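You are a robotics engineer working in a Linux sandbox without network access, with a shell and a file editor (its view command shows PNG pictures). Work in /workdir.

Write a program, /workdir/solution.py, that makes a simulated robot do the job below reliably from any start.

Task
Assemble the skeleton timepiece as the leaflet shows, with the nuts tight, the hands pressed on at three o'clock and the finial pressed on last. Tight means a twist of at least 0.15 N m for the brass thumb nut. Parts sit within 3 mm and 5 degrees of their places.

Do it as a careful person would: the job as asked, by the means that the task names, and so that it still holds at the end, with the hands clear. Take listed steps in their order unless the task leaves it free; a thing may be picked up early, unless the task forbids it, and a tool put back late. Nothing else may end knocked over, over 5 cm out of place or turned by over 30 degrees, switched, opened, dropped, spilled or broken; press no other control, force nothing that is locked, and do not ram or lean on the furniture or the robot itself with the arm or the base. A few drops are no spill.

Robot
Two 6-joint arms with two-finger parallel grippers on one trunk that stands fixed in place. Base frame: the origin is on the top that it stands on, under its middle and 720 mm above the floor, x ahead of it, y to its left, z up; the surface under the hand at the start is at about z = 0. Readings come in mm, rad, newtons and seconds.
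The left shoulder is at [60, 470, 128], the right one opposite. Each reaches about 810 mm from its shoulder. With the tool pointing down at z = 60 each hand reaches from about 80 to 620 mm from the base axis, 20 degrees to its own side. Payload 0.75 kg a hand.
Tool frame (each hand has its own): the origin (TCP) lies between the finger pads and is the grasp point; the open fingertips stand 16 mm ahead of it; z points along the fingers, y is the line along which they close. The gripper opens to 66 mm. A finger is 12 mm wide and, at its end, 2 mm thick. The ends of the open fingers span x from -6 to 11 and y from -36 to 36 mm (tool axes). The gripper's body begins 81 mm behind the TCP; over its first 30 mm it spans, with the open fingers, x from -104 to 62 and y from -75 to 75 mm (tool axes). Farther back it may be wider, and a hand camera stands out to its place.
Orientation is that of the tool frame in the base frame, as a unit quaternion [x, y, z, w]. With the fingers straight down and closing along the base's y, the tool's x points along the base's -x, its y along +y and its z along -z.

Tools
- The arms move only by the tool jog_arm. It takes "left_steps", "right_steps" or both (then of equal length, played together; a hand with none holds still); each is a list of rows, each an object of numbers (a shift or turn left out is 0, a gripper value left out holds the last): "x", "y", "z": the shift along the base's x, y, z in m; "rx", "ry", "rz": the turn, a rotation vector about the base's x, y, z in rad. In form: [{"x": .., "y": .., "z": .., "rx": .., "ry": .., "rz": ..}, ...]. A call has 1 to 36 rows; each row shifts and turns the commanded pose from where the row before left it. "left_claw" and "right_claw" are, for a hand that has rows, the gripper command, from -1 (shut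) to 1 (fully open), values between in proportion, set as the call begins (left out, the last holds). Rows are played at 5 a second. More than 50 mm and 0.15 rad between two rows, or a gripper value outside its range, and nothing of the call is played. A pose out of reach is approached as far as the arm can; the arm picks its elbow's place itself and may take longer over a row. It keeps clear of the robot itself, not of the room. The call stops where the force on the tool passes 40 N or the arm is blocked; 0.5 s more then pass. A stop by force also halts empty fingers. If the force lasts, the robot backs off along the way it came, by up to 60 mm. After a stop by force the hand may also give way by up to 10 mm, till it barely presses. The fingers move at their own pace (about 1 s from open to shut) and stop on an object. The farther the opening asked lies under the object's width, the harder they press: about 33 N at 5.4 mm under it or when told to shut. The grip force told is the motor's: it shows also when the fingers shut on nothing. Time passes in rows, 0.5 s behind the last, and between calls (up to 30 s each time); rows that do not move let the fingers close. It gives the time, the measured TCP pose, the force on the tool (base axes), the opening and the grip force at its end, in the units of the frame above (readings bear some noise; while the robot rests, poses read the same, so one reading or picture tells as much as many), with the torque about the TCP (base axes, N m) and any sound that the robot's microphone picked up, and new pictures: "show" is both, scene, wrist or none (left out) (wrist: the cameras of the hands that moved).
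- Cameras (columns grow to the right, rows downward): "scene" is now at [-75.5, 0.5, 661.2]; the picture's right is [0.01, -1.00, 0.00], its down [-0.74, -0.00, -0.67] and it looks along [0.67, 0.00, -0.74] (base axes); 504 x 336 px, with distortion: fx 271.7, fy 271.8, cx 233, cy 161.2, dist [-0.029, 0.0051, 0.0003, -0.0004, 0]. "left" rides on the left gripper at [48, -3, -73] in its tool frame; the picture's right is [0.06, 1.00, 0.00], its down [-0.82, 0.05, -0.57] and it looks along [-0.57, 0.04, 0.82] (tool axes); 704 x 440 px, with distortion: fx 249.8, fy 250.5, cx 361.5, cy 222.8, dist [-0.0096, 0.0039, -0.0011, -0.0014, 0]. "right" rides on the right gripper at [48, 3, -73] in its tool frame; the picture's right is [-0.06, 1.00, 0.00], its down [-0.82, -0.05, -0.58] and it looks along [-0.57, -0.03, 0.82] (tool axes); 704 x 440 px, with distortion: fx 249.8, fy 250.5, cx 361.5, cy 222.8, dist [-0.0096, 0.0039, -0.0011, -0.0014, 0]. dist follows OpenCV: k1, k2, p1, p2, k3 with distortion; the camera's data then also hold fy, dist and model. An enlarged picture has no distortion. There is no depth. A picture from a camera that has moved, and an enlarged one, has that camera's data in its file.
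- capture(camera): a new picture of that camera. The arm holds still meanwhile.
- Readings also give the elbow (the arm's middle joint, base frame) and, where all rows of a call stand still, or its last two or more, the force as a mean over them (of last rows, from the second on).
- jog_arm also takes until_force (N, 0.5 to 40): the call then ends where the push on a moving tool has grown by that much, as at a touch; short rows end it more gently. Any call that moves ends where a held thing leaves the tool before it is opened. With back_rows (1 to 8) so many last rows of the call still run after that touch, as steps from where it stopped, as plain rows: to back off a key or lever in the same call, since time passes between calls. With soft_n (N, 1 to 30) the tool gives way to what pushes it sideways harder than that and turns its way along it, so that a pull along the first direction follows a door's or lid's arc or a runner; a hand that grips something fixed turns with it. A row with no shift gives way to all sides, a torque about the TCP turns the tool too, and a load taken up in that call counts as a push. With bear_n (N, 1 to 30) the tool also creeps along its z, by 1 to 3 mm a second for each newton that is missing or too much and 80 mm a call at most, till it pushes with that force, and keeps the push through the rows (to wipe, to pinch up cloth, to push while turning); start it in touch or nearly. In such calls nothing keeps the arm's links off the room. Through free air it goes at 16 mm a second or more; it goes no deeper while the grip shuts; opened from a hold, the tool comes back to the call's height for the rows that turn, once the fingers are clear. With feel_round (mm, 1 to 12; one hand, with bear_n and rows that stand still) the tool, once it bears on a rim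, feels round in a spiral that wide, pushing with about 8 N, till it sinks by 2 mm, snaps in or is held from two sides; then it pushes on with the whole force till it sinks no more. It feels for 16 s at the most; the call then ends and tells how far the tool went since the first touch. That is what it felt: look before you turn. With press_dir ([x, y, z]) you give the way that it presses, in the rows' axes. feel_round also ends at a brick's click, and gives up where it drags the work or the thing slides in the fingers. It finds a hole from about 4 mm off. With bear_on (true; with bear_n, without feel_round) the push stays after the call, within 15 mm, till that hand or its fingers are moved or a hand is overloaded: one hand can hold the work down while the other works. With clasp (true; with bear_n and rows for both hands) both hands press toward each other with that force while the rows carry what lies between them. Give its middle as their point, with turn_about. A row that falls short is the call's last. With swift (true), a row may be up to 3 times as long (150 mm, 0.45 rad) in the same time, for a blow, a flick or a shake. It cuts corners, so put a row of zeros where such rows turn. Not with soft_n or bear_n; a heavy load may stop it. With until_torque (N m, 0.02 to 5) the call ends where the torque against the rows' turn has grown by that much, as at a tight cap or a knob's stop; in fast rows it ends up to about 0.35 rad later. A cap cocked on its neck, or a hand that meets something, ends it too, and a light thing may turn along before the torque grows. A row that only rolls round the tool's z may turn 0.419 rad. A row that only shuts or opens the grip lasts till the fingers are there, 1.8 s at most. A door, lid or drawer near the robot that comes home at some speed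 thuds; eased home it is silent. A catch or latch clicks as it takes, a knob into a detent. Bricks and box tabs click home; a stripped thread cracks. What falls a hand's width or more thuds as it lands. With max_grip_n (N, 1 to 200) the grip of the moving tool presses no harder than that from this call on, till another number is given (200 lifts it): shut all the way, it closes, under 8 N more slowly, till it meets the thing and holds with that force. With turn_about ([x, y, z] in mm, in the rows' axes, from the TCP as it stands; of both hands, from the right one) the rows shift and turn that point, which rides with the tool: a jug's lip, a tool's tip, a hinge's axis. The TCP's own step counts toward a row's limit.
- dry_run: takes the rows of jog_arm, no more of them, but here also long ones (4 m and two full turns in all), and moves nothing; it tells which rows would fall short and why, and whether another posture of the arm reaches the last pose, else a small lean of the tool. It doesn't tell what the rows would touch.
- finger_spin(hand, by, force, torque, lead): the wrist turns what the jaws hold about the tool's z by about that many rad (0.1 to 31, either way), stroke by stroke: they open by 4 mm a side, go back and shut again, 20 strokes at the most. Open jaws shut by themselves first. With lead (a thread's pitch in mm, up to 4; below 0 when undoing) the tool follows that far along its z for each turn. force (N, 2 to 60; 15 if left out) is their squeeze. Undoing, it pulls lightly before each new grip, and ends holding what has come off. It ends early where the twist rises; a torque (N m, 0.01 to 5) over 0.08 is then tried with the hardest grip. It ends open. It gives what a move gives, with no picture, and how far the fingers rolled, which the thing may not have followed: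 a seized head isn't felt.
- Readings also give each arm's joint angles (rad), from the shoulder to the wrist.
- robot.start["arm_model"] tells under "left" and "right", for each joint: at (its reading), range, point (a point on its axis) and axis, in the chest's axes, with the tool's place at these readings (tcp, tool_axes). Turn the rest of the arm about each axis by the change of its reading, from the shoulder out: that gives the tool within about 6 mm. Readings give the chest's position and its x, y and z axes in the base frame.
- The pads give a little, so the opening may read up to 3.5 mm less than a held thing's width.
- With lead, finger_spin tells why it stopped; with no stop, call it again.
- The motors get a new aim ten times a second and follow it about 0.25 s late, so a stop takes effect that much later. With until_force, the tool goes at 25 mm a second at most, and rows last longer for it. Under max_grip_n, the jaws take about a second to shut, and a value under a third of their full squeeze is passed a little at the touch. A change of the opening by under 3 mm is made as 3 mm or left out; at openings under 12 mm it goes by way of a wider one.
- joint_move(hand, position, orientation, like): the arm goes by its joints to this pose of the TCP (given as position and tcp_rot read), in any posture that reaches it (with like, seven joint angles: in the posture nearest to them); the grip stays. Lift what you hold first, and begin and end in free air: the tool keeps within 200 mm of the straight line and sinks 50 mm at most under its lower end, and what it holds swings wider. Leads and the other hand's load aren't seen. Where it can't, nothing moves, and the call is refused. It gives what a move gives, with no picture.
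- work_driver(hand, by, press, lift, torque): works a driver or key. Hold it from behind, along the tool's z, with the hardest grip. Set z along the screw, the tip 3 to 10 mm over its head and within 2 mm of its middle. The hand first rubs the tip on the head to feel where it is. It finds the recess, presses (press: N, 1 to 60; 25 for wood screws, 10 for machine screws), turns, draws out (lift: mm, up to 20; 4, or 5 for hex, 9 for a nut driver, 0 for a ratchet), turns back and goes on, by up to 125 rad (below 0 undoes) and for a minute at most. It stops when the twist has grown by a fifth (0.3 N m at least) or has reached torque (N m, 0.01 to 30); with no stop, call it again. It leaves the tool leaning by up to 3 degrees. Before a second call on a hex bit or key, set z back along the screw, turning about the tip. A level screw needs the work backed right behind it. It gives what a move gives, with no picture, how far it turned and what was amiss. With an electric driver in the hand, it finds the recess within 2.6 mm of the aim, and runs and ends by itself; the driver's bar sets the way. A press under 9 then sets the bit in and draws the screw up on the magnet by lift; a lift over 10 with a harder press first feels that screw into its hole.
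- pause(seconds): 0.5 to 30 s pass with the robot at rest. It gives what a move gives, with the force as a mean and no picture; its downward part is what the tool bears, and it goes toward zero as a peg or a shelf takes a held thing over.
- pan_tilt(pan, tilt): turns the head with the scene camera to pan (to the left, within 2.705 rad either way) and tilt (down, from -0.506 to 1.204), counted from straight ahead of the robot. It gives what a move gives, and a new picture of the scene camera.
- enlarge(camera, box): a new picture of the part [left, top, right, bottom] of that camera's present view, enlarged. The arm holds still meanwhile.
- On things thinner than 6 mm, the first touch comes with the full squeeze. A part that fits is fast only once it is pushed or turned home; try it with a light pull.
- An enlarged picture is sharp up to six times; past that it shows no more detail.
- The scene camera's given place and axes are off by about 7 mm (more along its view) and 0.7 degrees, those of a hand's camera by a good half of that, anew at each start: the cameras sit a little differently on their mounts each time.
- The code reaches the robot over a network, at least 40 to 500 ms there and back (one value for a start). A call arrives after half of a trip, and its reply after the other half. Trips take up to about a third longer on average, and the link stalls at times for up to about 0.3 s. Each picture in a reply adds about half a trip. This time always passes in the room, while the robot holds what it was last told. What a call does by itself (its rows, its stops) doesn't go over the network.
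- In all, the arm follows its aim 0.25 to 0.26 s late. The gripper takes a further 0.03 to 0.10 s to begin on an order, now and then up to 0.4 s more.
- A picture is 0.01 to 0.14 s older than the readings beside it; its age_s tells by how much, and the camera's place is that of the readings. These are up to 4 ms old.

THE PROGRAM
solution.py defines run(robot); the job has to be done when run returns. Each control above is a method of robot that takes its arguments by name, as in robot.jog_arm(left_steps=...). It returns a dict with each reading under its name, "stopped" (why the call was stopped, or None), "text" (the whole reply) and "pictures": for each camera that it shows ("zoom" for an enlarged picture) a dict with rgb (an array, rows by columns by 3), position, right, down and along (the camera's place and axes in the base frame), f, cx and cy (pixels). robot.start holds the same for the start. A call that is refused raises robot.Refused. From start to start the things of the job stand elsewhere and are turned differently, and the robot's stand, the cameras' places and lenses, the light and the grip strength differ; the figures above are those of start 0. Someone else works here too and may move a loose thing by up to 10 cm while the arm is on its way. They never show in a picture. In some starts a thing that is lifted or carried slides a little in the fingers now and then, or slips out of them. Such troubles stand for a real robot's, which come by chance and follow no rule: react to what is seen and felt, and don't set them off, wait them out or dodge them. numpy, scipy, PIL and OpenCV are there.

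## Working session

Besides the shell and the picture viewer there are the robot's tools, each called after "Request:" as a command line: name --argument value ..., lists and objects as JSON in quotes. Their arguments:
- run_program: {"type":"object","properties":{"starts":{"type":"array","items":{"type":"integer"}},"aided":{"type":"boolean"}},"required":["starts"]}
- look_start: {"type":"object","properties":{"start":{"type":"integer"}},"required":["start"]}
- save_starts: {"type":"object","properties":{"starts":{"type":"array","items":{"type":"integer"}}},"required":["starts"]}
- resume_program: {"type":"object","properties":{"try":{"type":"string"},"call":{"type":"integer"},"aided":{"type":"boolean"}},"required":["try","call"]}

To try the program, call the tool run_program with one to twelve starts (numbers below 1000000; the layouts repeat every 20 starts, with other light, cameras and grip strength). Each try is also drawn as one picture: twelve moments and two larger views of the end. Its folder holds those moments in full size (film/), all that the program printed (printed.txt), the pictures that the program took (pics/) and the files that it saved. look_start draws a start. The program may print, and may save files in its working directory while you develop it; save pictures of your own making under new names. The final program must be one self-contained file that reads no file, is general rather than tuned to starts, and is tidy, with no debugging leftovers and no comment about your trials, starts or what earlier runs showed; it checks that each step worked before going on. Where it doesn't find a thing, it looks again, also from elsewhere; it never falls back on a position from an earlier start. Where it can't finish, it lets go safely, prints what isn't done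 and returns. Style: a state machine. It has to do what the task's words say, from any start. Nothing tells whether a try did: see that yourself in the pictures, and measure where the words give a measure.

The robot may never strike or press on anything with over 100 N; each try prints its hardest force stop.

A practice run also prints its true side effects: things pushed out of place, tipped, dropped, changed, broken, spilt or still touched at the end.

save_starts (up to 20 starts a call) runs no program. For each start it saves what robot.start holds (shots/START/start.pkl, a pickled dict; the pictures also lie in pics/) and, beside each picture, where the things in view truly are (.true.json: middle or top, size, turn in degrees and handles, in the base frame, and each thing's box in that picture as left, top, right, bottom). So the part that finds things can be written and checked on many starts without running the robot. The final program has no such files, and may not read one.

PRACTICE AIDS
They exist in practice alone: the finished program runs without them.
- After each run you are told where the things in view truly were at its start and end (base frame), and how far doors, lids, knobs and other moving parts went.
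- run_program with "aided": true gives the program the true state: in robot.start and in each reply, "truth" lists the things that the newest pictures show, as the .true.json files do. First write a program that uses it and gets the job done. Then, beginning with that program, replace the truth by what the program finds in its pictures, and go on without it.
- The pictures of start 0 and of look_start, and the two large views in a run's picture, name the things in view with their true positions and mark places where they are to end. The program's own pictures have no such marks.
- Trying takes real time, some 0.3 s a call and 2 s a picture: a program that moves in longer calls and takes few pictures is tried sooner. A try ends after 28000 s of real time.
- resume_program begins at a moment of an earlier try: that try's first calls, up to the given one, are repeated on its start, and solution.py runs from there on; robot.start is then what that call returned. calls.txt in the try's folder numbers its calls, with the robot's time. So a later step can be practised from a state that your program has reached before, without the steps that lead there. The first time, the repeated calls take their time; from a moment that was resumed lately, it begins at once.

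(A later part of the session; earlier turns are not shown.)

View /workdir/view/m.png

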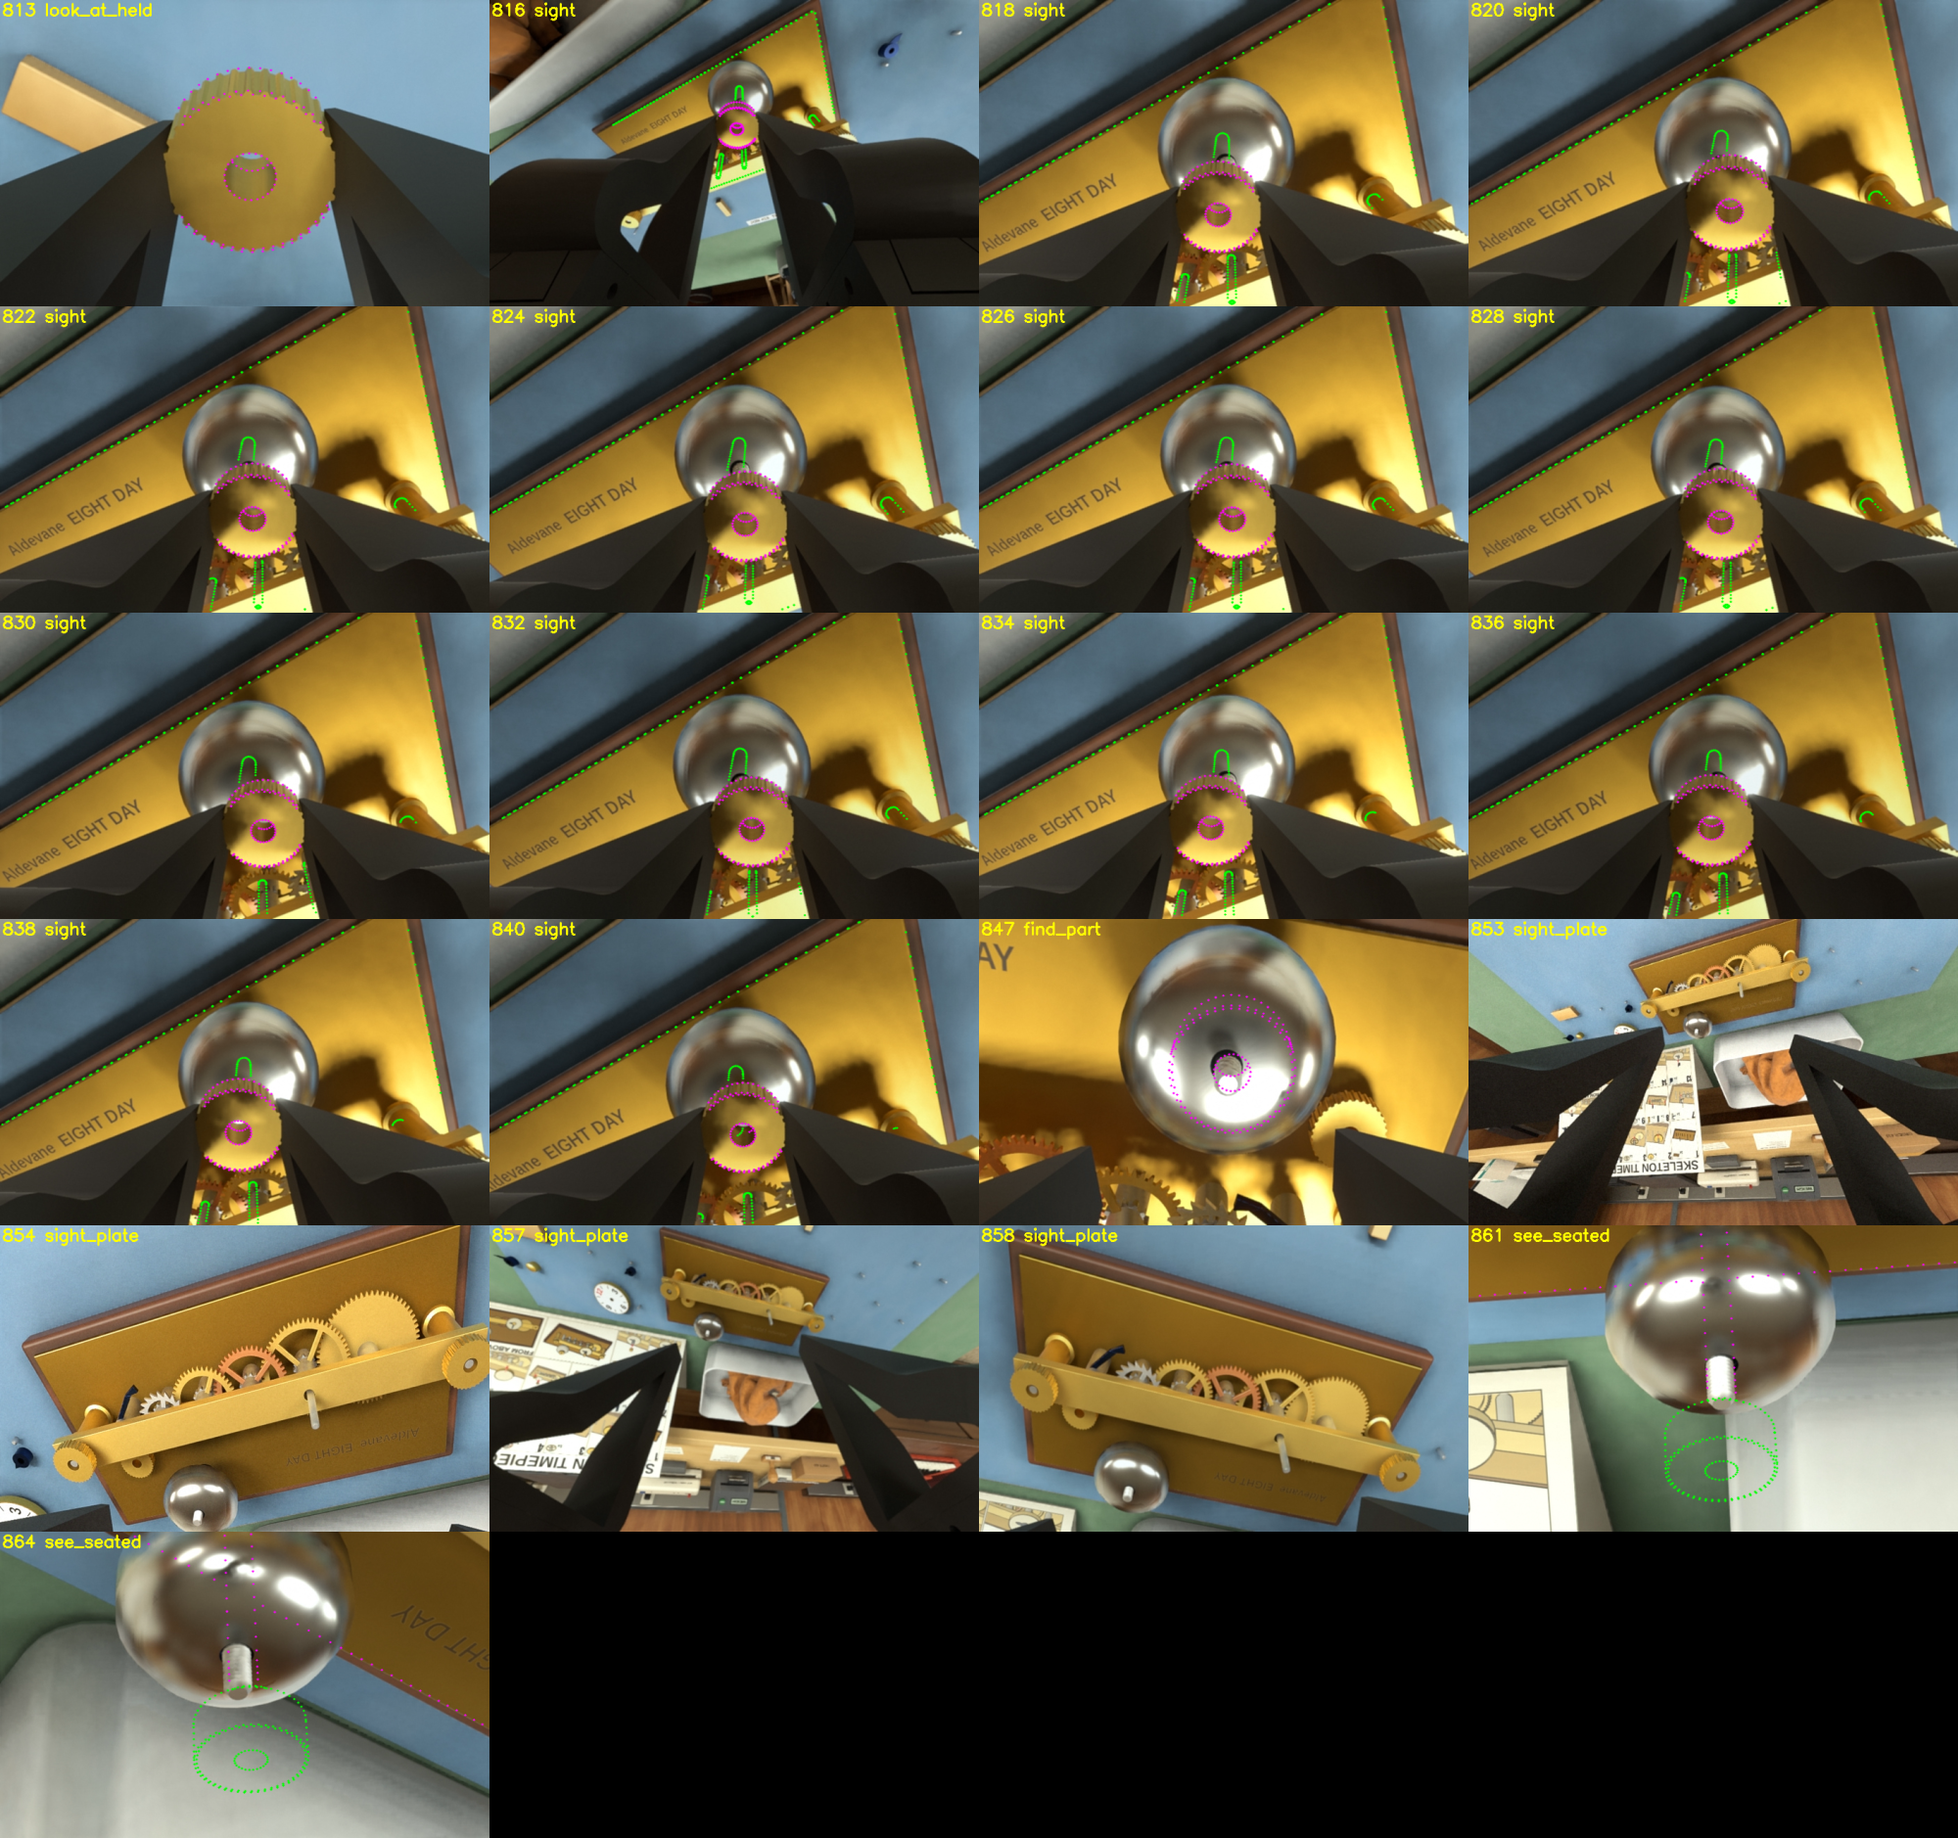

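```bash
cd /workdir; cat src/g_plate.py src/j_scout.py
```

```text
# ------------------------------------------------- the plate and calibration

PLATE_MARKS = PLATE_BODY[1:] + PLATE_POSTS  #dev
def seek_plate(picture, mat, shape, near, reach):
    """Looks for the plate in a wide picture, within reach of a pose; gives its fit or None."""
    plan, T = Plan(picture, mat, near[:3, 3], reach + 190, 0.35), near
    for reach, step in (reach, 0.12), (20, 0.03):
        area, T = max((plan.match(PLATE, T @ turn(EZ * k * step), reach) for k in range(-4, 5)), key=lambda m: m[0])
    if area < 9000:
        return None
    scale = picture.scale(T[:3, 3])
    reaches = np.round(np.array([12, 12, 9, 6, 4, 3]) * scale) + 1
    fit = fit_edges([picture], PLATE_BODY[:1], T, np.zeros(3), stiffness(0.05, 15), reaches)
    guesses = [fit.T @ pose(shift) for shift in np.vstack([np.zeros(3), 5 * np.eye(3), -5 * np.eye(3)])]
    fit = max((fit_edges([picture], shape, T, np.zeros(3), stiffness(0.05, 10), (6, 5, 4, 3, 3, 2)) for T in guesses),
              key=lambda fit: fit.support)
    return fit if fit.support > 0.6 else None


class Tracker:
    """Follows the plate, with what is mounted on it, through one arm's pictures taken near one post."""

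    def __init__(self, arm, shape, T, tip):
        self.arm, self.shape, self.T, self.tip = arm, shape, T, tip
        self.doubt, self.tool = np.linalg.inv(stiffness(0.02, 4)), None

    def update(self, picture, screens):
        tool = self.arm.tool()
        gone = 0 if self.tool is None else np.linalg.norm((tool - self.tool)[:3, 3]) + 60 * np.linalg.norm(rotvec(tool @ inv(self.tool)))
        doubt = self.doubt + np.linalg.inv(stiffness(0.004, 0.5 + 0.025 * gone))
        reach = min(3 * np.sqrt(doubt.diagonal()[3:].max()), 12)
        away = unit(apply(self.T, self.tip) - picture.eye)
        guesses = [pose(away * depth) @ self.T for depth in (np.arange(-9, 10, 3) if reach > 6 else [0])]
        fit = seek_edges(picture, self.shape, guesses, self.tip, np.linalg.inv(doubt), reach, screens, len(guesses), self.T)
        trace('plate', fit.support, fit.count, apply(fit.T, self.tip) - apply(self.T, self.tip), np.degrees(rotvec(fit.T))) if fit.support < 0.6 or np.abs(apply(fit.T, self.tip) - apply(self.T, self.tip)).max() > 0.8 else 0; mark((PLATE, fit.T))  #dev
        if fit.support > 0.42:
            self.T, self.tool, self.doubt = fit.T, tool, np.linalg.inv(np.linalg.inv(doubt) + fit.information / 3)
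        return fit.support > 0.42


class Calibration:
    """Learns the arms' errors and the plate's place from views of the plate (a Kalman filter)."""

    def __init__(self, arms):
        self.arms = arms
        self.x = np.zeros(3 + 12 * len(arms))
        self.P = np.diag(np.r_[500, 500, 1, np.tile([0.03, 0.02, 0.02, 0.05, 0.03, 0.05] + [0.007] * 3 + [1.2] * 3, len(arms))] ** 2)

    @staticmethod
    def plate_at(x):
        return pose([x[0], x[1], PLATE_LEVEL], rot(EZ * x[2]))

    def forget_plate(self):
        self.P[:3], self.P[:, :3] = 0, 0
        self.P[:3, :3] = np.diag([500.0, 500, 1]) ** 2

    def share(self, arm):
        first = 3 + 12 * self.arms.index(arm)
        return slice(first, first + 12)

    def learn(self, arm, fit):
        """Takes in a fit of the plate in the arm's latest picture; gives the plate's pose."""
        seen, pivot, own = inv(arm.camera()) @ fit.T, apply(inv(fit.T), fit.pivot), self.share(arm)

        def misfit(x):
            T, plate = arm.camera(x[own]) @ seen, self.plate_at(x)
            return np.r_[rotvec(T[:3, :3] @ plate[:3, :3].T), apply(T, pivot) - apply(plate, pivot)]

        x = self.x
        for _ in range(4):
            r = misfit(x)
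            H = np.stack([(misfit(x + 1e-5 * e) - r) / 1e-5 for e in np.eye(len(x))], 1)
            jitter = H[:, own][:, :6] * [0.002, 0.002, 0.002, 0.004, 0.003, 0.008]
            noise = 2 * np.linalg.inv(fit.information + stiffness(1, 300)) + jitter @ jitter.T
            gain = self.P @ H.T @ np.linalg.inv(H @ self.P @ H.T + noise)
            x = self.x - gain @ (r + H @ (self.x - x))
        self.x, self.P = x, self.P - gain @ H @ self.P
        for each in self.arms:
            each.errors = x[self.share(each)]
        return self.plate_at(x)


# ------------------------------------------------------- getting about, looking

# Views of the plate for the left arm (mirrored for the right): place on the plate, distance, bearing, lean.
PLATE_VIEWS = [((0, 0), 330, 0, 10), ((0, 60), 230, -50, 15), ((0, 0), 250, -70, 30), ((0, -30), 200, -20, 35),
               ((0, 60), 280, -150, 0), ((0, 40), 330, 40, 5), ((-20, 30), 170, -60, 25), ((0, 30), 260, -10, 15),
               ((0, 20), 300, -40, 5), ((0, 50), 220, 20, 20)]
CELLS = [np.array([x, side * y, 20.0]) for side in (1, -1)
         for x, y in [(200, 130), (350, 130), (500, 130), (500, 380), (350, 380), (200, 380)]]
SURE = 0.66


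class Scout:
    """Moves the arms about above the bench, and keeps the scene up to date with their cameras."""

    def __init__(self, robot):
        self.arms = [Arm(robot, "left"), Arm(robot, "right")]
        self.calibration = Calibration(self.arms)
        self.scene = Scene()
        self.false_leads, self.hunches, self.examined, self.last_seen = [], [], [], {}

    @staticmethod
    def rest(arm):
        point = arm.shoulder * [1, 0.85, 0] + [220, 0, 260]
        T = pose(point, tool_axes(arm.bearing(point), 0))
        if np.linalg.norm(arm.tool()[:3, 3] - point) > 40:
            arm.travel(T)

    def travel(self, arm, T, opening=None):
        """Takes one arm to a pose, with the other out of its way."""
        self.rest(self.arms[1 - self.arms.index(arm)])
        arm.travel(T, opening)

    def nearest_arm(self, point):
        return min(self.arms, key=lambda arm: np.linalg.norm(arm.shoulder - point))

    def view(self, arm, point, distance, bearing=0.0, lean=0.1, slant=0.17):
        """Takes the camera to where it sees a point, as nearly in the wanted way as it can."""
        X, room = hand_points(OPEN)
        ways = [(abs(extra) + 0.3 * pull + farther / 150, farther, pull, extra)
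                for extra in rad(np.arange(-10, 50, 5)) for pull in (0, 0.3, 0.6, 1) for farther in (0, 20, 45, 80)]
        for _, farther, pull, extra in sorted(ways):
            T = arm.viewpoint(point, distance + farther, bearing + pull * wrap(arm.bearing(point) - bearing), lean + extra, slant)
            hand = apply(T, X)
            clear = hand[:, 2].min() > CARRY_HEIGHT and arm.crowding(T) < 10
            if clear and arm.leeway(T) > 0.15 and (self.scene.distances(hand) - room).min() > 10:
                self.travel(arm, T, OPEN)
                return True
        return False

    # The plate

    def sight_plate(self, arm, view, reach):
        """Looks at the plate in one way, and learns from it if it shows well."""
        (x, y), distance, bearing, lean = view
        if not self.view(arm, apply(self.scene.plate.T, [x, -arm.sign * y, 20]), distance, -arm.sign * rad(bearing), rad(lean)):
            return False
        shape = self.scene.assembly()
        fit = seek_plate(arm.picture(), arm.mat, shape, self.scene.plate.T, reach)
        if fit is None:
            return False
        picture = arm.picture(apply(fit.T, PLATE.corners))
        fit = fit_edges([picture], shape, fit.T, np.zeros(3), stiffness(0.02, 5), (6, 4, 3, 2, 2))
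        if fit.support < 0.65:
            return False
        self.scene.move_plate(self.calibration.learn(arm, fit))
        return True

    def calibrate(self, arm):
        arm.find_mount()
        good = 0
        for view in PLATE_VIEWS:
            good += self.sight_plate(arm, view, 40 if good else 150)
            if good == 6:
                break
        if good < 3:
            raise Mishap("the plate was not made out")
        arm.gauge_friction()

    def locate_plate(self):
        """Finds the plate anew, in case it was moved."""
        self.calibration.forget_plate()
        seen = 0
        for view, arm in product(PLATE_VIEWS[:4], self.arms):
            seen += self.sight_plate(arm, view, 30 if seen else 120)
            if seen == 2:
                return
        raise Mishap("the plate was not made out")

    # The parts

    def missing(self, kinds):
        """Those of the kinds of which fewer parts are known than the leaflet needs."""
        known = [part.kind for part in self.scene.parts]
        return [kind for kind in kinds if known.count(kind) < sum(step.kind is kind for step in LEAFLET)]

    def accept(self, guess):
        """Notes a guessed part, unless its place is taken, it has twice proved false there, or all of its kind are mounted."""
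        kind, middle = guess.kind, apply(guess.T, guess.kind.centre)
        taken = any(np.linalg.norm(middle - part.middle) < 9 for part in self.scene.parts)
        failures = sum(part.kind is kind and np.linalg.norm(middle - part.middle) < 9 for part in self.false_leads)
        mounted = sum(part.kind is kind and part.mounted for part in self.scene.parts)
        if taken or failures > 1 or mounted == sum(step.kind is kind for step in LEAFLET):
            return False
        self.scene.add(Thing(kind, guess.T))
        return True

    def lose(self, part, place, genuine):
        """Forgets a part, which is to be sought again from some place."""
        self.scene.parts.remove(part)
        self.false_leads += [part] * (not genuine)
        if genuine or part.kind not in self.last_seen:
            self.last_seen[part.kind] = np.r_[place[:2], 20]

    def close_look(self, point, bearing):
        arm, plate = self.nearest_arm(point), self.scene.plate.T
        plate = plate if SHEET.distance(apply(inv(plate), [*point[:2], PLATE_LEVEL])[None]) < 1 and point[2] > PLATE_LEVEL else None
        return self.view(arm, point, 220, bearing, slant=0.45) and Sighting(arm.picture(point + ring(52, 0, 8)), arm.mat, point, plate)

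    def examine(self, spots, wanted, bearing):
        """Looks closely at spots (each with the picture that showed it); gives the looks that left doubt."""
        doubts = []
        for seen_in, point in spots:
            near = [other for other in self.examined if np.linalg.norm(point - other) < 12]
            near += [doubt for doubt in doubts if np.linalg.norm(point - doubt.point) < 24]
            if near or self.scene.accounts_for(seen_in, point) or not set(self.missing(wanted)) - {BRIDGE}:
                continue
            self.examined.append(point)
            sighting = self.close_look(point, bearing)
            while sighting and not self.scene.accounts_for(sighting.picture, point):
                guess = sighting.identify(KINDS, self.scene.things(), False)
                if not (guess and guess.trust > SURE and self.accept(guess)):
                    doubts.append(sighting)
                    break
        return doubts

    def resolve(self, doubts, wanted, bearing):
        """Tries the missing kinds, in any posture, on close looks that showed no part standing flat.

        What seems to be there is looked at from another side, too.
        """
        for sighting in doubts:
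            kinds = [kind for kind in self.missing(wanted) if kind is not BRIDGE]
            unknown = kinds and not self.scene.accounts_for(sighting.picture, sighting.point)
            guess = unknown and sighting.identify(kinds, self.scene.things(), True)
            if guess and guess.trust > 0.5:
                middle = apply(guess.T, guess.kind.centre)
                other = self.close_look(middle, bearing - 1.9 * np.sign(middle[1]))
                trust = other.weigh(guess, self.scene.things()) if other else guess.trust - 0.1
                trace('hunch', guess.kind.name, middle, np.degrees(angle(guess.T[:3, 2], EZ)), guess.trust, trust, _tr(_NAMES.get(guess.kind.name, guess.kind.name), middle))  #dev
                guess.trust = (guess.trust + trust) / 2
                if not (guess.trust > SURE and self.accept(guess)):
                    self.hunches.append(guess)

    def follow_hunches(self):
        """Makes do with doubtful sightings of parts that are still missing."""
        for guess in sorted(self.hunches, key=lambda guess: -guess.trust):
            if guess.trust > 0.48 and self.missing([guess.kind]):
                self.accept(guess)

    def sweep(self, points, wanted, bearing=0.0, only_new=False):
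        """Looks down on these points, then closely at what stands out there; gives the wide pictures."""
        views, doubts, faint = [], [], []
        for arm in self.arms:
            spots = []
            for point in points:
                if self.nearest_arm(point) is arm and self.view(arm, point, 330, bearing):
                    picture = arm.picture()
                    views.append((picture, arm.mat))
                    if BRIDGE in self.missing(wanted):
                        fit = seek_bridge(picture, arm.mat, pose(point), 200, self.scene.things())
                        if fit and fit.support > 0.6:
                            closer = arm.picture(apply(fit.T, ring(55, 0, 8)))
                            self.scene.add(Thing(BRIDGE, turn_bridge(closer, fit.T)))
                    spots += [(strength, picture, picture.on_level(picture.project(spot), 24)[0])
                              for spot, strength in bench_plan(picture, arm.mat).spots(self.scene.things(), 385)
                              if not only_new or self.scene.aside(spot[None])[1] > 4]
            doubts += self.examine([spot[1:] for spot in spots if spot[0] > 0.6], wanted, bearing)
            faint += [spot for spot in spots if spot[0] <= 0.6]
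        self.resolve(doubts, wanted, bearing)
        faint = [spot[1:] for spot in sorted(faint, key=lambda spot: -spot[0]) if not self.scene.accounts_for(*spot[1:])]
        self.resolve(self.examine(faint[:2 + len(points) // 3], wanted, bearing), wanted, bearing)
        return views

    def sweep_plate(self, wanted, bearing):
        """Looks for what has fallen on the plate."""
        plate = self.scene.plate.T
        arm = self.nearest_arm(plate[:3, 3])
        if self.view(arm, plate[:3, 3], 290, bearing):
            picture = arm.picture(apply(plate, PLATE.corners))
            plan = Plan(picture, arm.mat, plate[:3, 3], 150, BENCH_DENSITY, plate)
            spots = islice(plan.spots([Thing(POSTS, plate)] + self.scene.parts, 385), 3)
            spots = [(picture, picture.on_level(picture.project(spot), PLATE_LEVEL + 12)[0]) for spot, _ in spots]
            self.resolve(self.examine(spots, wanted, bearing), wanted, bearing)

    def survey(self):
        self.hunches, self.examined = [], []
        views = self.sweep(CELLS, KINDS + [BRIDGE])
        self.follow_hunches()
        self.scene.map_clutter(views)

    def search(self, kind, attempt):
        """Looks for a part where it was last seen, then ever farther from there.

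        The first time, what lay there from the start is passed over; later it is all seen from other sides.
        """
        self.hunches, self.examined = [], []
        place, known, bearing = self.last_seen.get(kind), len(self.scene.parts), (0, 0.8, -0.8)[attempt % 3]
        cells = CELLS + [plate := self.scene.plate.middle]
        for cell in cells if place is None else [place] + sorted(cells, key=lambda cell: np.linalg.norm(cell - place)):
            if cell is plate:
                self.sweep_plate([kind], bearing)
            else:
                self.sweep([cell], [kind], bearing, place is not None and attempt % 3 == 0)
            if any(part.kind is kind for part in self.scene.parts[known:]):
                return True
        self.follow_hunches()
        return False
```

```bash
cd /workdir; cat src/h_scene.py src/c_picture.py
```

```text
# ------------------------------------------------------------------- scene

BENCH, BENCH_HALF, BENCH_DENSITY = np.array([400.0, 0, 12]), np.array([320, 560]), 0.7
CARRY_HEIGHT, MAT_BEVEL = 150, 2.5


def bench_plan(picture, mat):
    return Plan(picture, mat, BENCH, BENCH_HALF, BENCH_DENSITY)


def signed_distance(mask):
    out, within = (cv2.distanceTransform(m.astype(np.uint8), cv2.DIST_L2, 5) for m in (~mask, mask))
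    return np.minimum(out, 1000) / BENCH_DENSITY - np.minimum(within, 1000) / BENCH_DENSITY


class Scene:
    """What is known to be on the bench: the plate, the parts, the mat, and low or bulky clutter."""

    def __init__(self):
        self.plate = Thing(PLATE, pose([400, 0, PLATE_LEVEL]))
        self.parts, self.tried_grips = [], []
        self.maps, self.mat_back = None, 525

    def things(self, without=None):
        return [thing for thing in [self.plate] + self.parts if thing is not without]

    def screens(self, point, reach, without=None):
        return [(thing.kind.solids, thing.T) for thing in self.things(without)
                if np.linalg.norm(thing.middle - point) < reach + thing.kind.radius]

    def assembly(self):
        """The shape of the plate with what is mounted on it."""
        return PLATE.solids + [Mounted(part.kind.solids, inv(self.plate.T) @ part.T) for part in self.parts if part.mounted]

    def move_plate(self, T):
        shift = T @ inv(self.plate.T)
        for thing in [self.plate] + [part for part in self.parts if part.mounted]:
            thing.T = shift @ thing.T

    def accounts_for(self, picture, point):
        """Whether a known part is seen at a point."""
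        return any(picture.covers(apply(part.T, part.kind.corners), point, 4) for part in self.parts)

    def map_clutter(self, views):
        """Marks what no view shows as ground and no known thing accounts for."""
        blue = ground = low = strange = False
        for picture, mat in views:
            plan = bench_plan(picture, mat)
            near, unknown = plan.within(430), ~plan.covered(self.things())
            blue, ground = blue | plan.blue & near, ground | (plan.ground > 0.7) & near
            low = low | (plan.small() > 0.5) & unknown & near
            strange = strange | (plan.strange() > 0.5) & unknown
        blue = cv2.morphologyEx(blue.astype(np.uint8), cv2.MORPH_OPEN, np.ones((15, 15), np.uint8))
        mat = cv2.fillConvexPoly(np.zeros_like(blue), cv2.boxPoints(cv2.minAreaRect(cv2.findNonZero(blue))).astype(np.int32), 1)
        covered = np.zeros_like(blue)
        cv2.fillConvexPoly(covered, cv2.convexHull(self.cells(apply(self.plate.T, PLATE.corners))), 1)
        masks = mat > 0, low & ~ground, bulky(strange & ~ground & (covered == 0), BENCH_DENSITY)
        self.maps = np.dstack([signed_distance(mask) for mask in masks]) - [MAT_BEVEL, 0, 0]
        self.mat_back = plan.points[mat > 0][:, 0].max()

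    def add(self, part):
        """Notes a part. What was taken for clutter in its place is the part itself."""
        self.parts.append(part)
        if self.maps is not None:
            footprint = np.zeros(self.maps.shape[:2], np.uint8)
            cv2.fillConvexPoly(footprint, cv2.convexHull(self.cells(apply(part.T, part.kind.corners))), 1)
            self.maps[..., 1] = signed_distance((self.maps[..., 1] < 0) & ~grown(footprint, 7 * BENCH_DENSITY))

    @staticmethod
    def cells(X):
        cells = (np.clip(X[..., :2] - BENCH[:2], -BENCH_HALF, BENCH_HALF - 3) + BENCH_HALF) * BENCH_DENSITY
        return np.round(cells).astype(np.int32)

    def aside(self, X):
        """How far points are, seen from above, from the mat, from low clutter and from bulky things."""
        if self.maps is None:
            return np.zeros(len(X)), np.full(len(X), 100.0), self.mat_back + 10 - X[:, 0]
        cells = self.cells(X)
        return self.maps[cells[:, 1], cells[:, 0]].T

    def free_places(self, part):
        """The roomiest level place for a part in each of some stretches of the bench."""
        X = np.array([[x, y, 35.0] for x in range(190, 500, 10) for y in range(-300, 300, 10)])
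        mat, low, bulk = self.aside(X)
        gaps = [thing.kind.distance(apply(inv(thing.T), X - EZ * 15)) for thing in self.things(part)]
        room = np.minimum.reduce(gaps + [low + 8, bulk - 20, np.abs(mat) + 14]) - min(part.kind.radius, 30)
        X[:, 2], merit = np.where(mat < 0, MAT, TABLE), np.minimum(room, 30) - 0.02 * np.abs(X[:, 0] - 300) - 5 * (mat > 0)
        stretches = [np.flatnonzero((X[:, 1] >= y) & (X[:, 1] < y + 120) & (room > 10)) for y in range(-300, 300, 120)]
        return [X[stretch[merit[stretch].argmax()]] for stretch in stretches if len(stretch)]

    def distances(self, X, without=None):
        """How far each point is from everything (up to 25 mm), and how far from bulky things if they stand upright.

        Bulky things rise behind the mat at least as steeply as the leaflet. Height over the mat
        or the table counts for more than other distances, as it is known better.
        """
        flat = X.reshape(-1, 3)
        z, (mat, low, bulk) = flat[:, 2], self.aside(flat)
        d = np.minimum.reduce([2.4 * (z - TABLE), outside(mat, 2.4 * (z - MAT), -999, 0), outside(low, z, -99, 24),
                               np.maximum(bulk - 8, 0.57 * z - 0.82 * (flat[:, 0] - self.mat_back - 8))])
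        for thing in self.things(without):
            corners = apply(thing.T, thing.kind.corners)
            near = np.flatnonzero(z < corners[:, 2].max() + 25)
            near = near[((flat[near, :2] > corners.min(0)[:2] - 25) & (flat[near, :2] < corners.max(0)[:2] + 25)).all(1)]
            d[near] = np.minimum(d[near], thing.kind.distance(apply(inv(thing.T), flat[near])))
        return np.stack([np.minimum(d, 25), outside(bulk - 8, z, -99, 93)]).reshape(2, *X.shape[:-1])


@lru_cache(64)
def hand_points(opening):
    """Points on the fingers and the gripper's body (tool frame), and the extra room that each needs."""
    points, room = [], []
    for back in (0, 3, 7, 12, 18, 25, 33, 42, 52, 62):
        for side in (-1, 1):
            a, b, c, d = finger_section(back, opening, side)
            rim = [a, b, c, d, (a + c) / 2, (b + d) / 2] + [(a + b) / 2, (c + d) / 2, (3 * b + d) / 4, (b + 3 * d) / 4] * (back > 20)
            points += rim
            room += [0.06 * back] * len(rim)
    body = [(x, y, -81) for x in np.linspace(-104, 62, 10) for y in np.linspace(-75, 75, 9)]
    body += [(x, y, z) for z in (-100, -125) for x in (-104, 70) for y in np.linspace(-75, 75, 9)]
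    body += [(x, y, -68) for x in (38, 62) for y in (-22, 0, 22)]
    return np.vstack([points, body]), np.r_[room, [9] * len(body)]


# ---------------------------------------------------------------- pictures

class Picture:
    """A picture with its lens and the best known pose of its camera."""

    def __init__(self, data, camera):
        self.rgb = np.asarray(data["rgb"])
        self.camera = camera
        self.f = np.array([data["f"], data.get("fy", data["f"])], float)
        self.centre = np.array([data["cx"], data["cy"]], float)
        self.dist = data.get("dist")
        self.size = np.array(self.rgb.shape[1::-1])
        self.blocked = np.zeros(self.rgb.shape[:2], np.uint8)
        self.slopes = {}

    @cached_property
    def tone(self):
        return cv2.GaussianBlur(np.sqrt(self.rgb.astype(np.float32) + 12) * 20, (0, 0), 0.9)

    @property
    def eye(self):
        return self.camera[:3, 3]

    def project(self, X):
        X = (np.asarray(X, float) - self.eye) @ self.camera[:3, :3]
        depth = np.maximum(X[..., 2], 1.0)
        x, y = X[..., 0] / depth, X[..., 1] / depth
        if self.dist is not None:
            k1, k2, p1, p2 = self.dist[:4]
            r = np.minimum(x * x + y * y, 4.0)
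            k = 1 + k1 * r + k2 * r * r
            x, y = x * k + 2 * p1 * x * y + p2 * (r + 2 * x * x), y * k + p1 * (r + 2 * y * y) + 2 * p2 * x * y
        return np.stack([x, y], -1) * self.f + self.centre

    def rays(self, uv):
        xy = (np.atleast_2d(uv).astype(float) - self.centre) / self.f
        if self.dist is not None:
            xy = cv2.undistortPoints(xy[:, None], np.eye(3), np.array(self.dist, float))[:, 0]
        return unit(np.c_[xy, np.ones(len(xy))] @ self.camera[:3, :3].T)

    def on_level(self, uv, z):
        rays = self.rays(uv)
        return self.eye + rays * ((z - self.eye[2]) / np.minimum(rays[:, 2], -0.05))[:, None]

    def scale(self, point):
        """Pixels per mm at a point."""
        return self.f[0] / max((point - self.eye) @ self.camera[:3, 2], 10.0)

    def shows(self, uv, border=3):
        inside = ((uv > border) & (uv < self.size - 1 - border)).all(-1)
        index = np.clip(np.round(uv), 0, self.size - 1).astype(int)
        return inside & (self.blocked[index[..., 1], index[..., 0]] == 0)

    def covers(self, corners, point, margin):
        """Whether a point is seen within so many mm of a convex body."""
        hull = cv2.convexHull(self.project(corners).astype(np.float32))
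        return cv2.pointPolygonTest(hull, tuple(self.project(point)), True) > -margin * self.scale(point)

    def block(self, corners):
        """Leaves out the part of the picture that a convex body covers."""
        hull = cv2.convexHull(np.clip(self.project(corners), -2e4, 2e4).astype(np.int32))
        cv2.fillConvexPoly(self.blocked, hull, 1)

    def sample(self, image, uv):
        uv = uv.astype(np.float32)
        return cv2.remap(image, uv[..., 0], uv[..., 1], cv2.INTER_LINEAR, borderMode=cv2.BORDER_REPLICATE)

    def slope(self, step):
        """Edge directions (as doubled angles, saturating with contrast) at 1 / step of the size."""
        if step not in self.slopes:
            small = cv2.GaussianBlur(self.tone, (0, 0), 0.6 * step)[::step, ::step]
            gx, gy = (cv2.Sobel(small, cv2.CV_32F, i, 1 - i, scale=0.125) for i in (1, 0))
            c, s = (gx * gx - gy * gy).sum(2), 2 * (gx * gy).sum(2)
            power = np.hypot(c, s) + 1e-6
            gain = (self.blocked[::step, ::step] == 0) / (np.sqrt(power) * (np.sqrt(power) + 5))
            self.slopes[step] = np.dstack([c * gain, s * gain]).astype(np.float32)
        return self.slopes[step]

    def nearest_edges(self, uv, normals, reach):
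        """For each point, the offset along its normal to the likeliest edge, and that edge's strength."""
        k = np.arange(-reach - 1.5, reach + 1.51, 0.5)
        line = uv[:, None] + k[None, :, None] * normals[:, None]
        side = 1.2 * normals[:, None, ::-1] * [-1, 1]
        before, middle, after = (self.sample(self.tone, line + o * side) for o in (-1, 0, 1))
        profile = (before + middle + after) / 3
        g = np.linalg.norm(profile[:, 2:] - profile[:, :-2], axis=2)
        askew = np.linalg.norm(after - before, axis=2)[:, 2:-2] / 2.4
        k, inner = k[2:-2], g[:, 1:-1]
        peak = (inner >= g[:, :-2]) & (inner >= g[:, 2:]) & (askew < 0.8 * inner)
        merit = np.where(peak, inner / (inner + 12) * np.exp(-0.5 * (k / (0.7 * reach)) ** 2), 0)
        i, j = np.arange(len(uv)), merit.argmax(1)
        a, b, c = g[i, j], g[i, j + 1], g[i, j + 2]
        offset = k[j] + np.clip(0.25 * (a - c) / np.minimum(a - 2 * b + c, -1e-6), -0.3, 0.3)
        return offset, np.where(merit[i, j] > 0, b, 0)


class Outline:
    """The edges that a shape at pose T should show in one picture."""

    def __init__(self, picture, solids, T, screens=()):
        X, tangents, firm = visible_edges(solids, T, picture.eye)
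        X, tangents = apply(T, X), tangents @ T[:3, :3].T
        uv = picture.project(X)
        seen = picture.shows(uv)
        for other, where in screens:
            seen[seen] = ~hidden(other, where, X[seen], picture.eye, 0.8)
        self.X, self.uv, self.firm = X[seen], uv[seen], firm[seen]
        along = unit(picture.project(self.X + 0.05 * tangents[seen]) - self.uv)
        self.normals = along[:, ::-1] * [-1, 1]
        self.picture = picture

    def best_shift(self, reach, step):
        """The shift in pixels, within reach, that lays the outline on edges, and how well it does."""
        if len(self.uv) < 8:
            return np.zeros(2), -1.0
        field = self.picture.slope(step)
        n = int(np.ceil(reach / step))
        field = cv2.copyMakeBorder(field, n + 1, n + 1, n + 1, n + 1, cv2.BORDER_CONSTANT)
        doubled = np.c_[self.normals[:, 0] ** 2 - self.normals[:, 1] ** 2, 2 * self.normals.prod(1)].astype(np.float32)
        total = np.zeros((2 * n + 1, 2 * n + 1), np.float32)
        for (u, v), d in zip(np.round(self.uv / step).astype(int) + 1, doubled):
            total += field[v:v + 2 * n + 1, u:u + 2 * n + 1] @ d
        v, u = np.unravel_index(total.argmax(), total.shape)
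        return (np.array([u, v]) - n) * float(step), float(total[v, u]) / (len(self.uv) + 10)

    def measure(self, reach, pivot):
        """Offsets to the picture's edges (pixels), their weights, and their rates under a twist."""
        picture = self.picture
        if len(self.uv) == 0:
            return np.zeros(0), np.zeros(0), np.zeros((0, 6))
        offset, strength = picture.nearest_edges(self.uv, self.normals, reach)
        weight = np.where(strength > 2.5, strength / (strength + 6), 0)
        rate = np.stack([((picture.project(self.X + 0.01 * e) - self.uv) * self.normals).sum(1) * 100
                         for e in (EX, EY, EZ)], 1)
        return offset, weight, np.c_[cross(self.X - pivot, rate), rate]


class Fit:
    """A shape's pose as fitted to edges, the share of its outline that met one, and its information matrix."""

    def __init__(self, T, support, information, pivot, count):
        self.T, self.support, self.information, self.pivot, self.count = T, support, information, pivot, count


def stiffness(turns, shifts, axes=np.eye(3)):
    """The information matrix of a prior with these deviations about and along the given axes."""
    frame = np.kron(np.eye(2), axes)
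    return frame @ np.diag(1 / np.r_[np.ones(3) * turns, np.ones(3) * shifts] ** 2) @ frame.T


def fit_edges(pictures, solids, T, centre, prior, reaches, screens=(), expected=None):
    """Refines the pose T of a shape so that its edges lie on those in the pictures.

    `centre` is the point of the shape that it turns about, `prior` holds it near the
    pose `expected`, and `reaches` lists how far edges are sought in each round (pixels).
    """
    expected = T if expected is None else expected
    for reach in reaches:
        pivot = apply(T, centre)
        outlines = [Outline(picture, solids, T, screens) for picture in pictures]
        offset, weight, J = (np.concatenate(m) for m in zip(*[outline.measure(reach, pivot) for outline in outlines]))
        error = np.r_[rotvec(T[:3, :3] @ expected[:3, :3].T), pivot - apply(expected, centre)]
        twist = np.zeros(6)
        for spread in (max(reach / 2, 0.8), max(reach / 4, 0.6), max(reach / 6, 0.5)):
            w = weight / (1 + ((J @ twist - offset) / spread) ** 2) ** 2 / (1 + spread ** 2)
            information = J.T @ (J * w[:, None])
            twist = np.linalg.solve(information + prior, J.T @ (w * offset) - prior @ error)
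        T = moved(T, twist, pivot)
    met = (weight > 0) * np.exp(-0.5 * (J @ twist - offset) ** 2)
    due = np.where(np.concatenate([outline.firm for outline in outlines]), 1, 0.35)
    return Fit(T, float(met @ due / (due @ due + 5)), information, apply(T, centre), len(offset))


def seek_edges(picture, solids, guesses, centre, prior, reach, screens=(), keep=3, expected=None, enough=0.7):
    """Slides each guessed pose across the view by up to `reach` mm, and refines the best few.

    A fit with less than `enough` support is tried again a little nearer and farther.
    """
    scale = picture.scale(apply(guesses[0], centre))
    step = int(np.clip(round(0.35 * scale), 1, 4))
    ranked = []
    for T in guesses:
        shift, merit = Outline(picture, solids, T, screens).best_shift(reach * scale, step)
        point = apply(T, centre)
        ray = picture.rays(picture.project(point) + shift)[0]
        ranked.append((merit, pose(picture.eye + ray * np.linalg.norm(point - picture.eye) - point) @ T))
    ranked.sort(key=lambda item: -item[0])
    reaches = (2 + 1.5 * step, 2 + step, 3, 2, 2)
    fits = [fit_edges([picture], solids, T, centre, prior, reaches, screens, expected) for _, T in ranked[:keep]]
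    best = max(fits, key=lambda fit: fit.support)
    if best.support >= enough:
        return best
    guesses = [pose((best.pivot - picture.eye) * share) @ best.T for share in (-0.036, -0.024, -0.012, 0.012, 0.024, 0.036)]
    other = seek_edges(picture, solids, guesses, centre, prior, 1.5, screens, 3, expected, 0)
    return other if other.support > best.support + 0.05 else best
```

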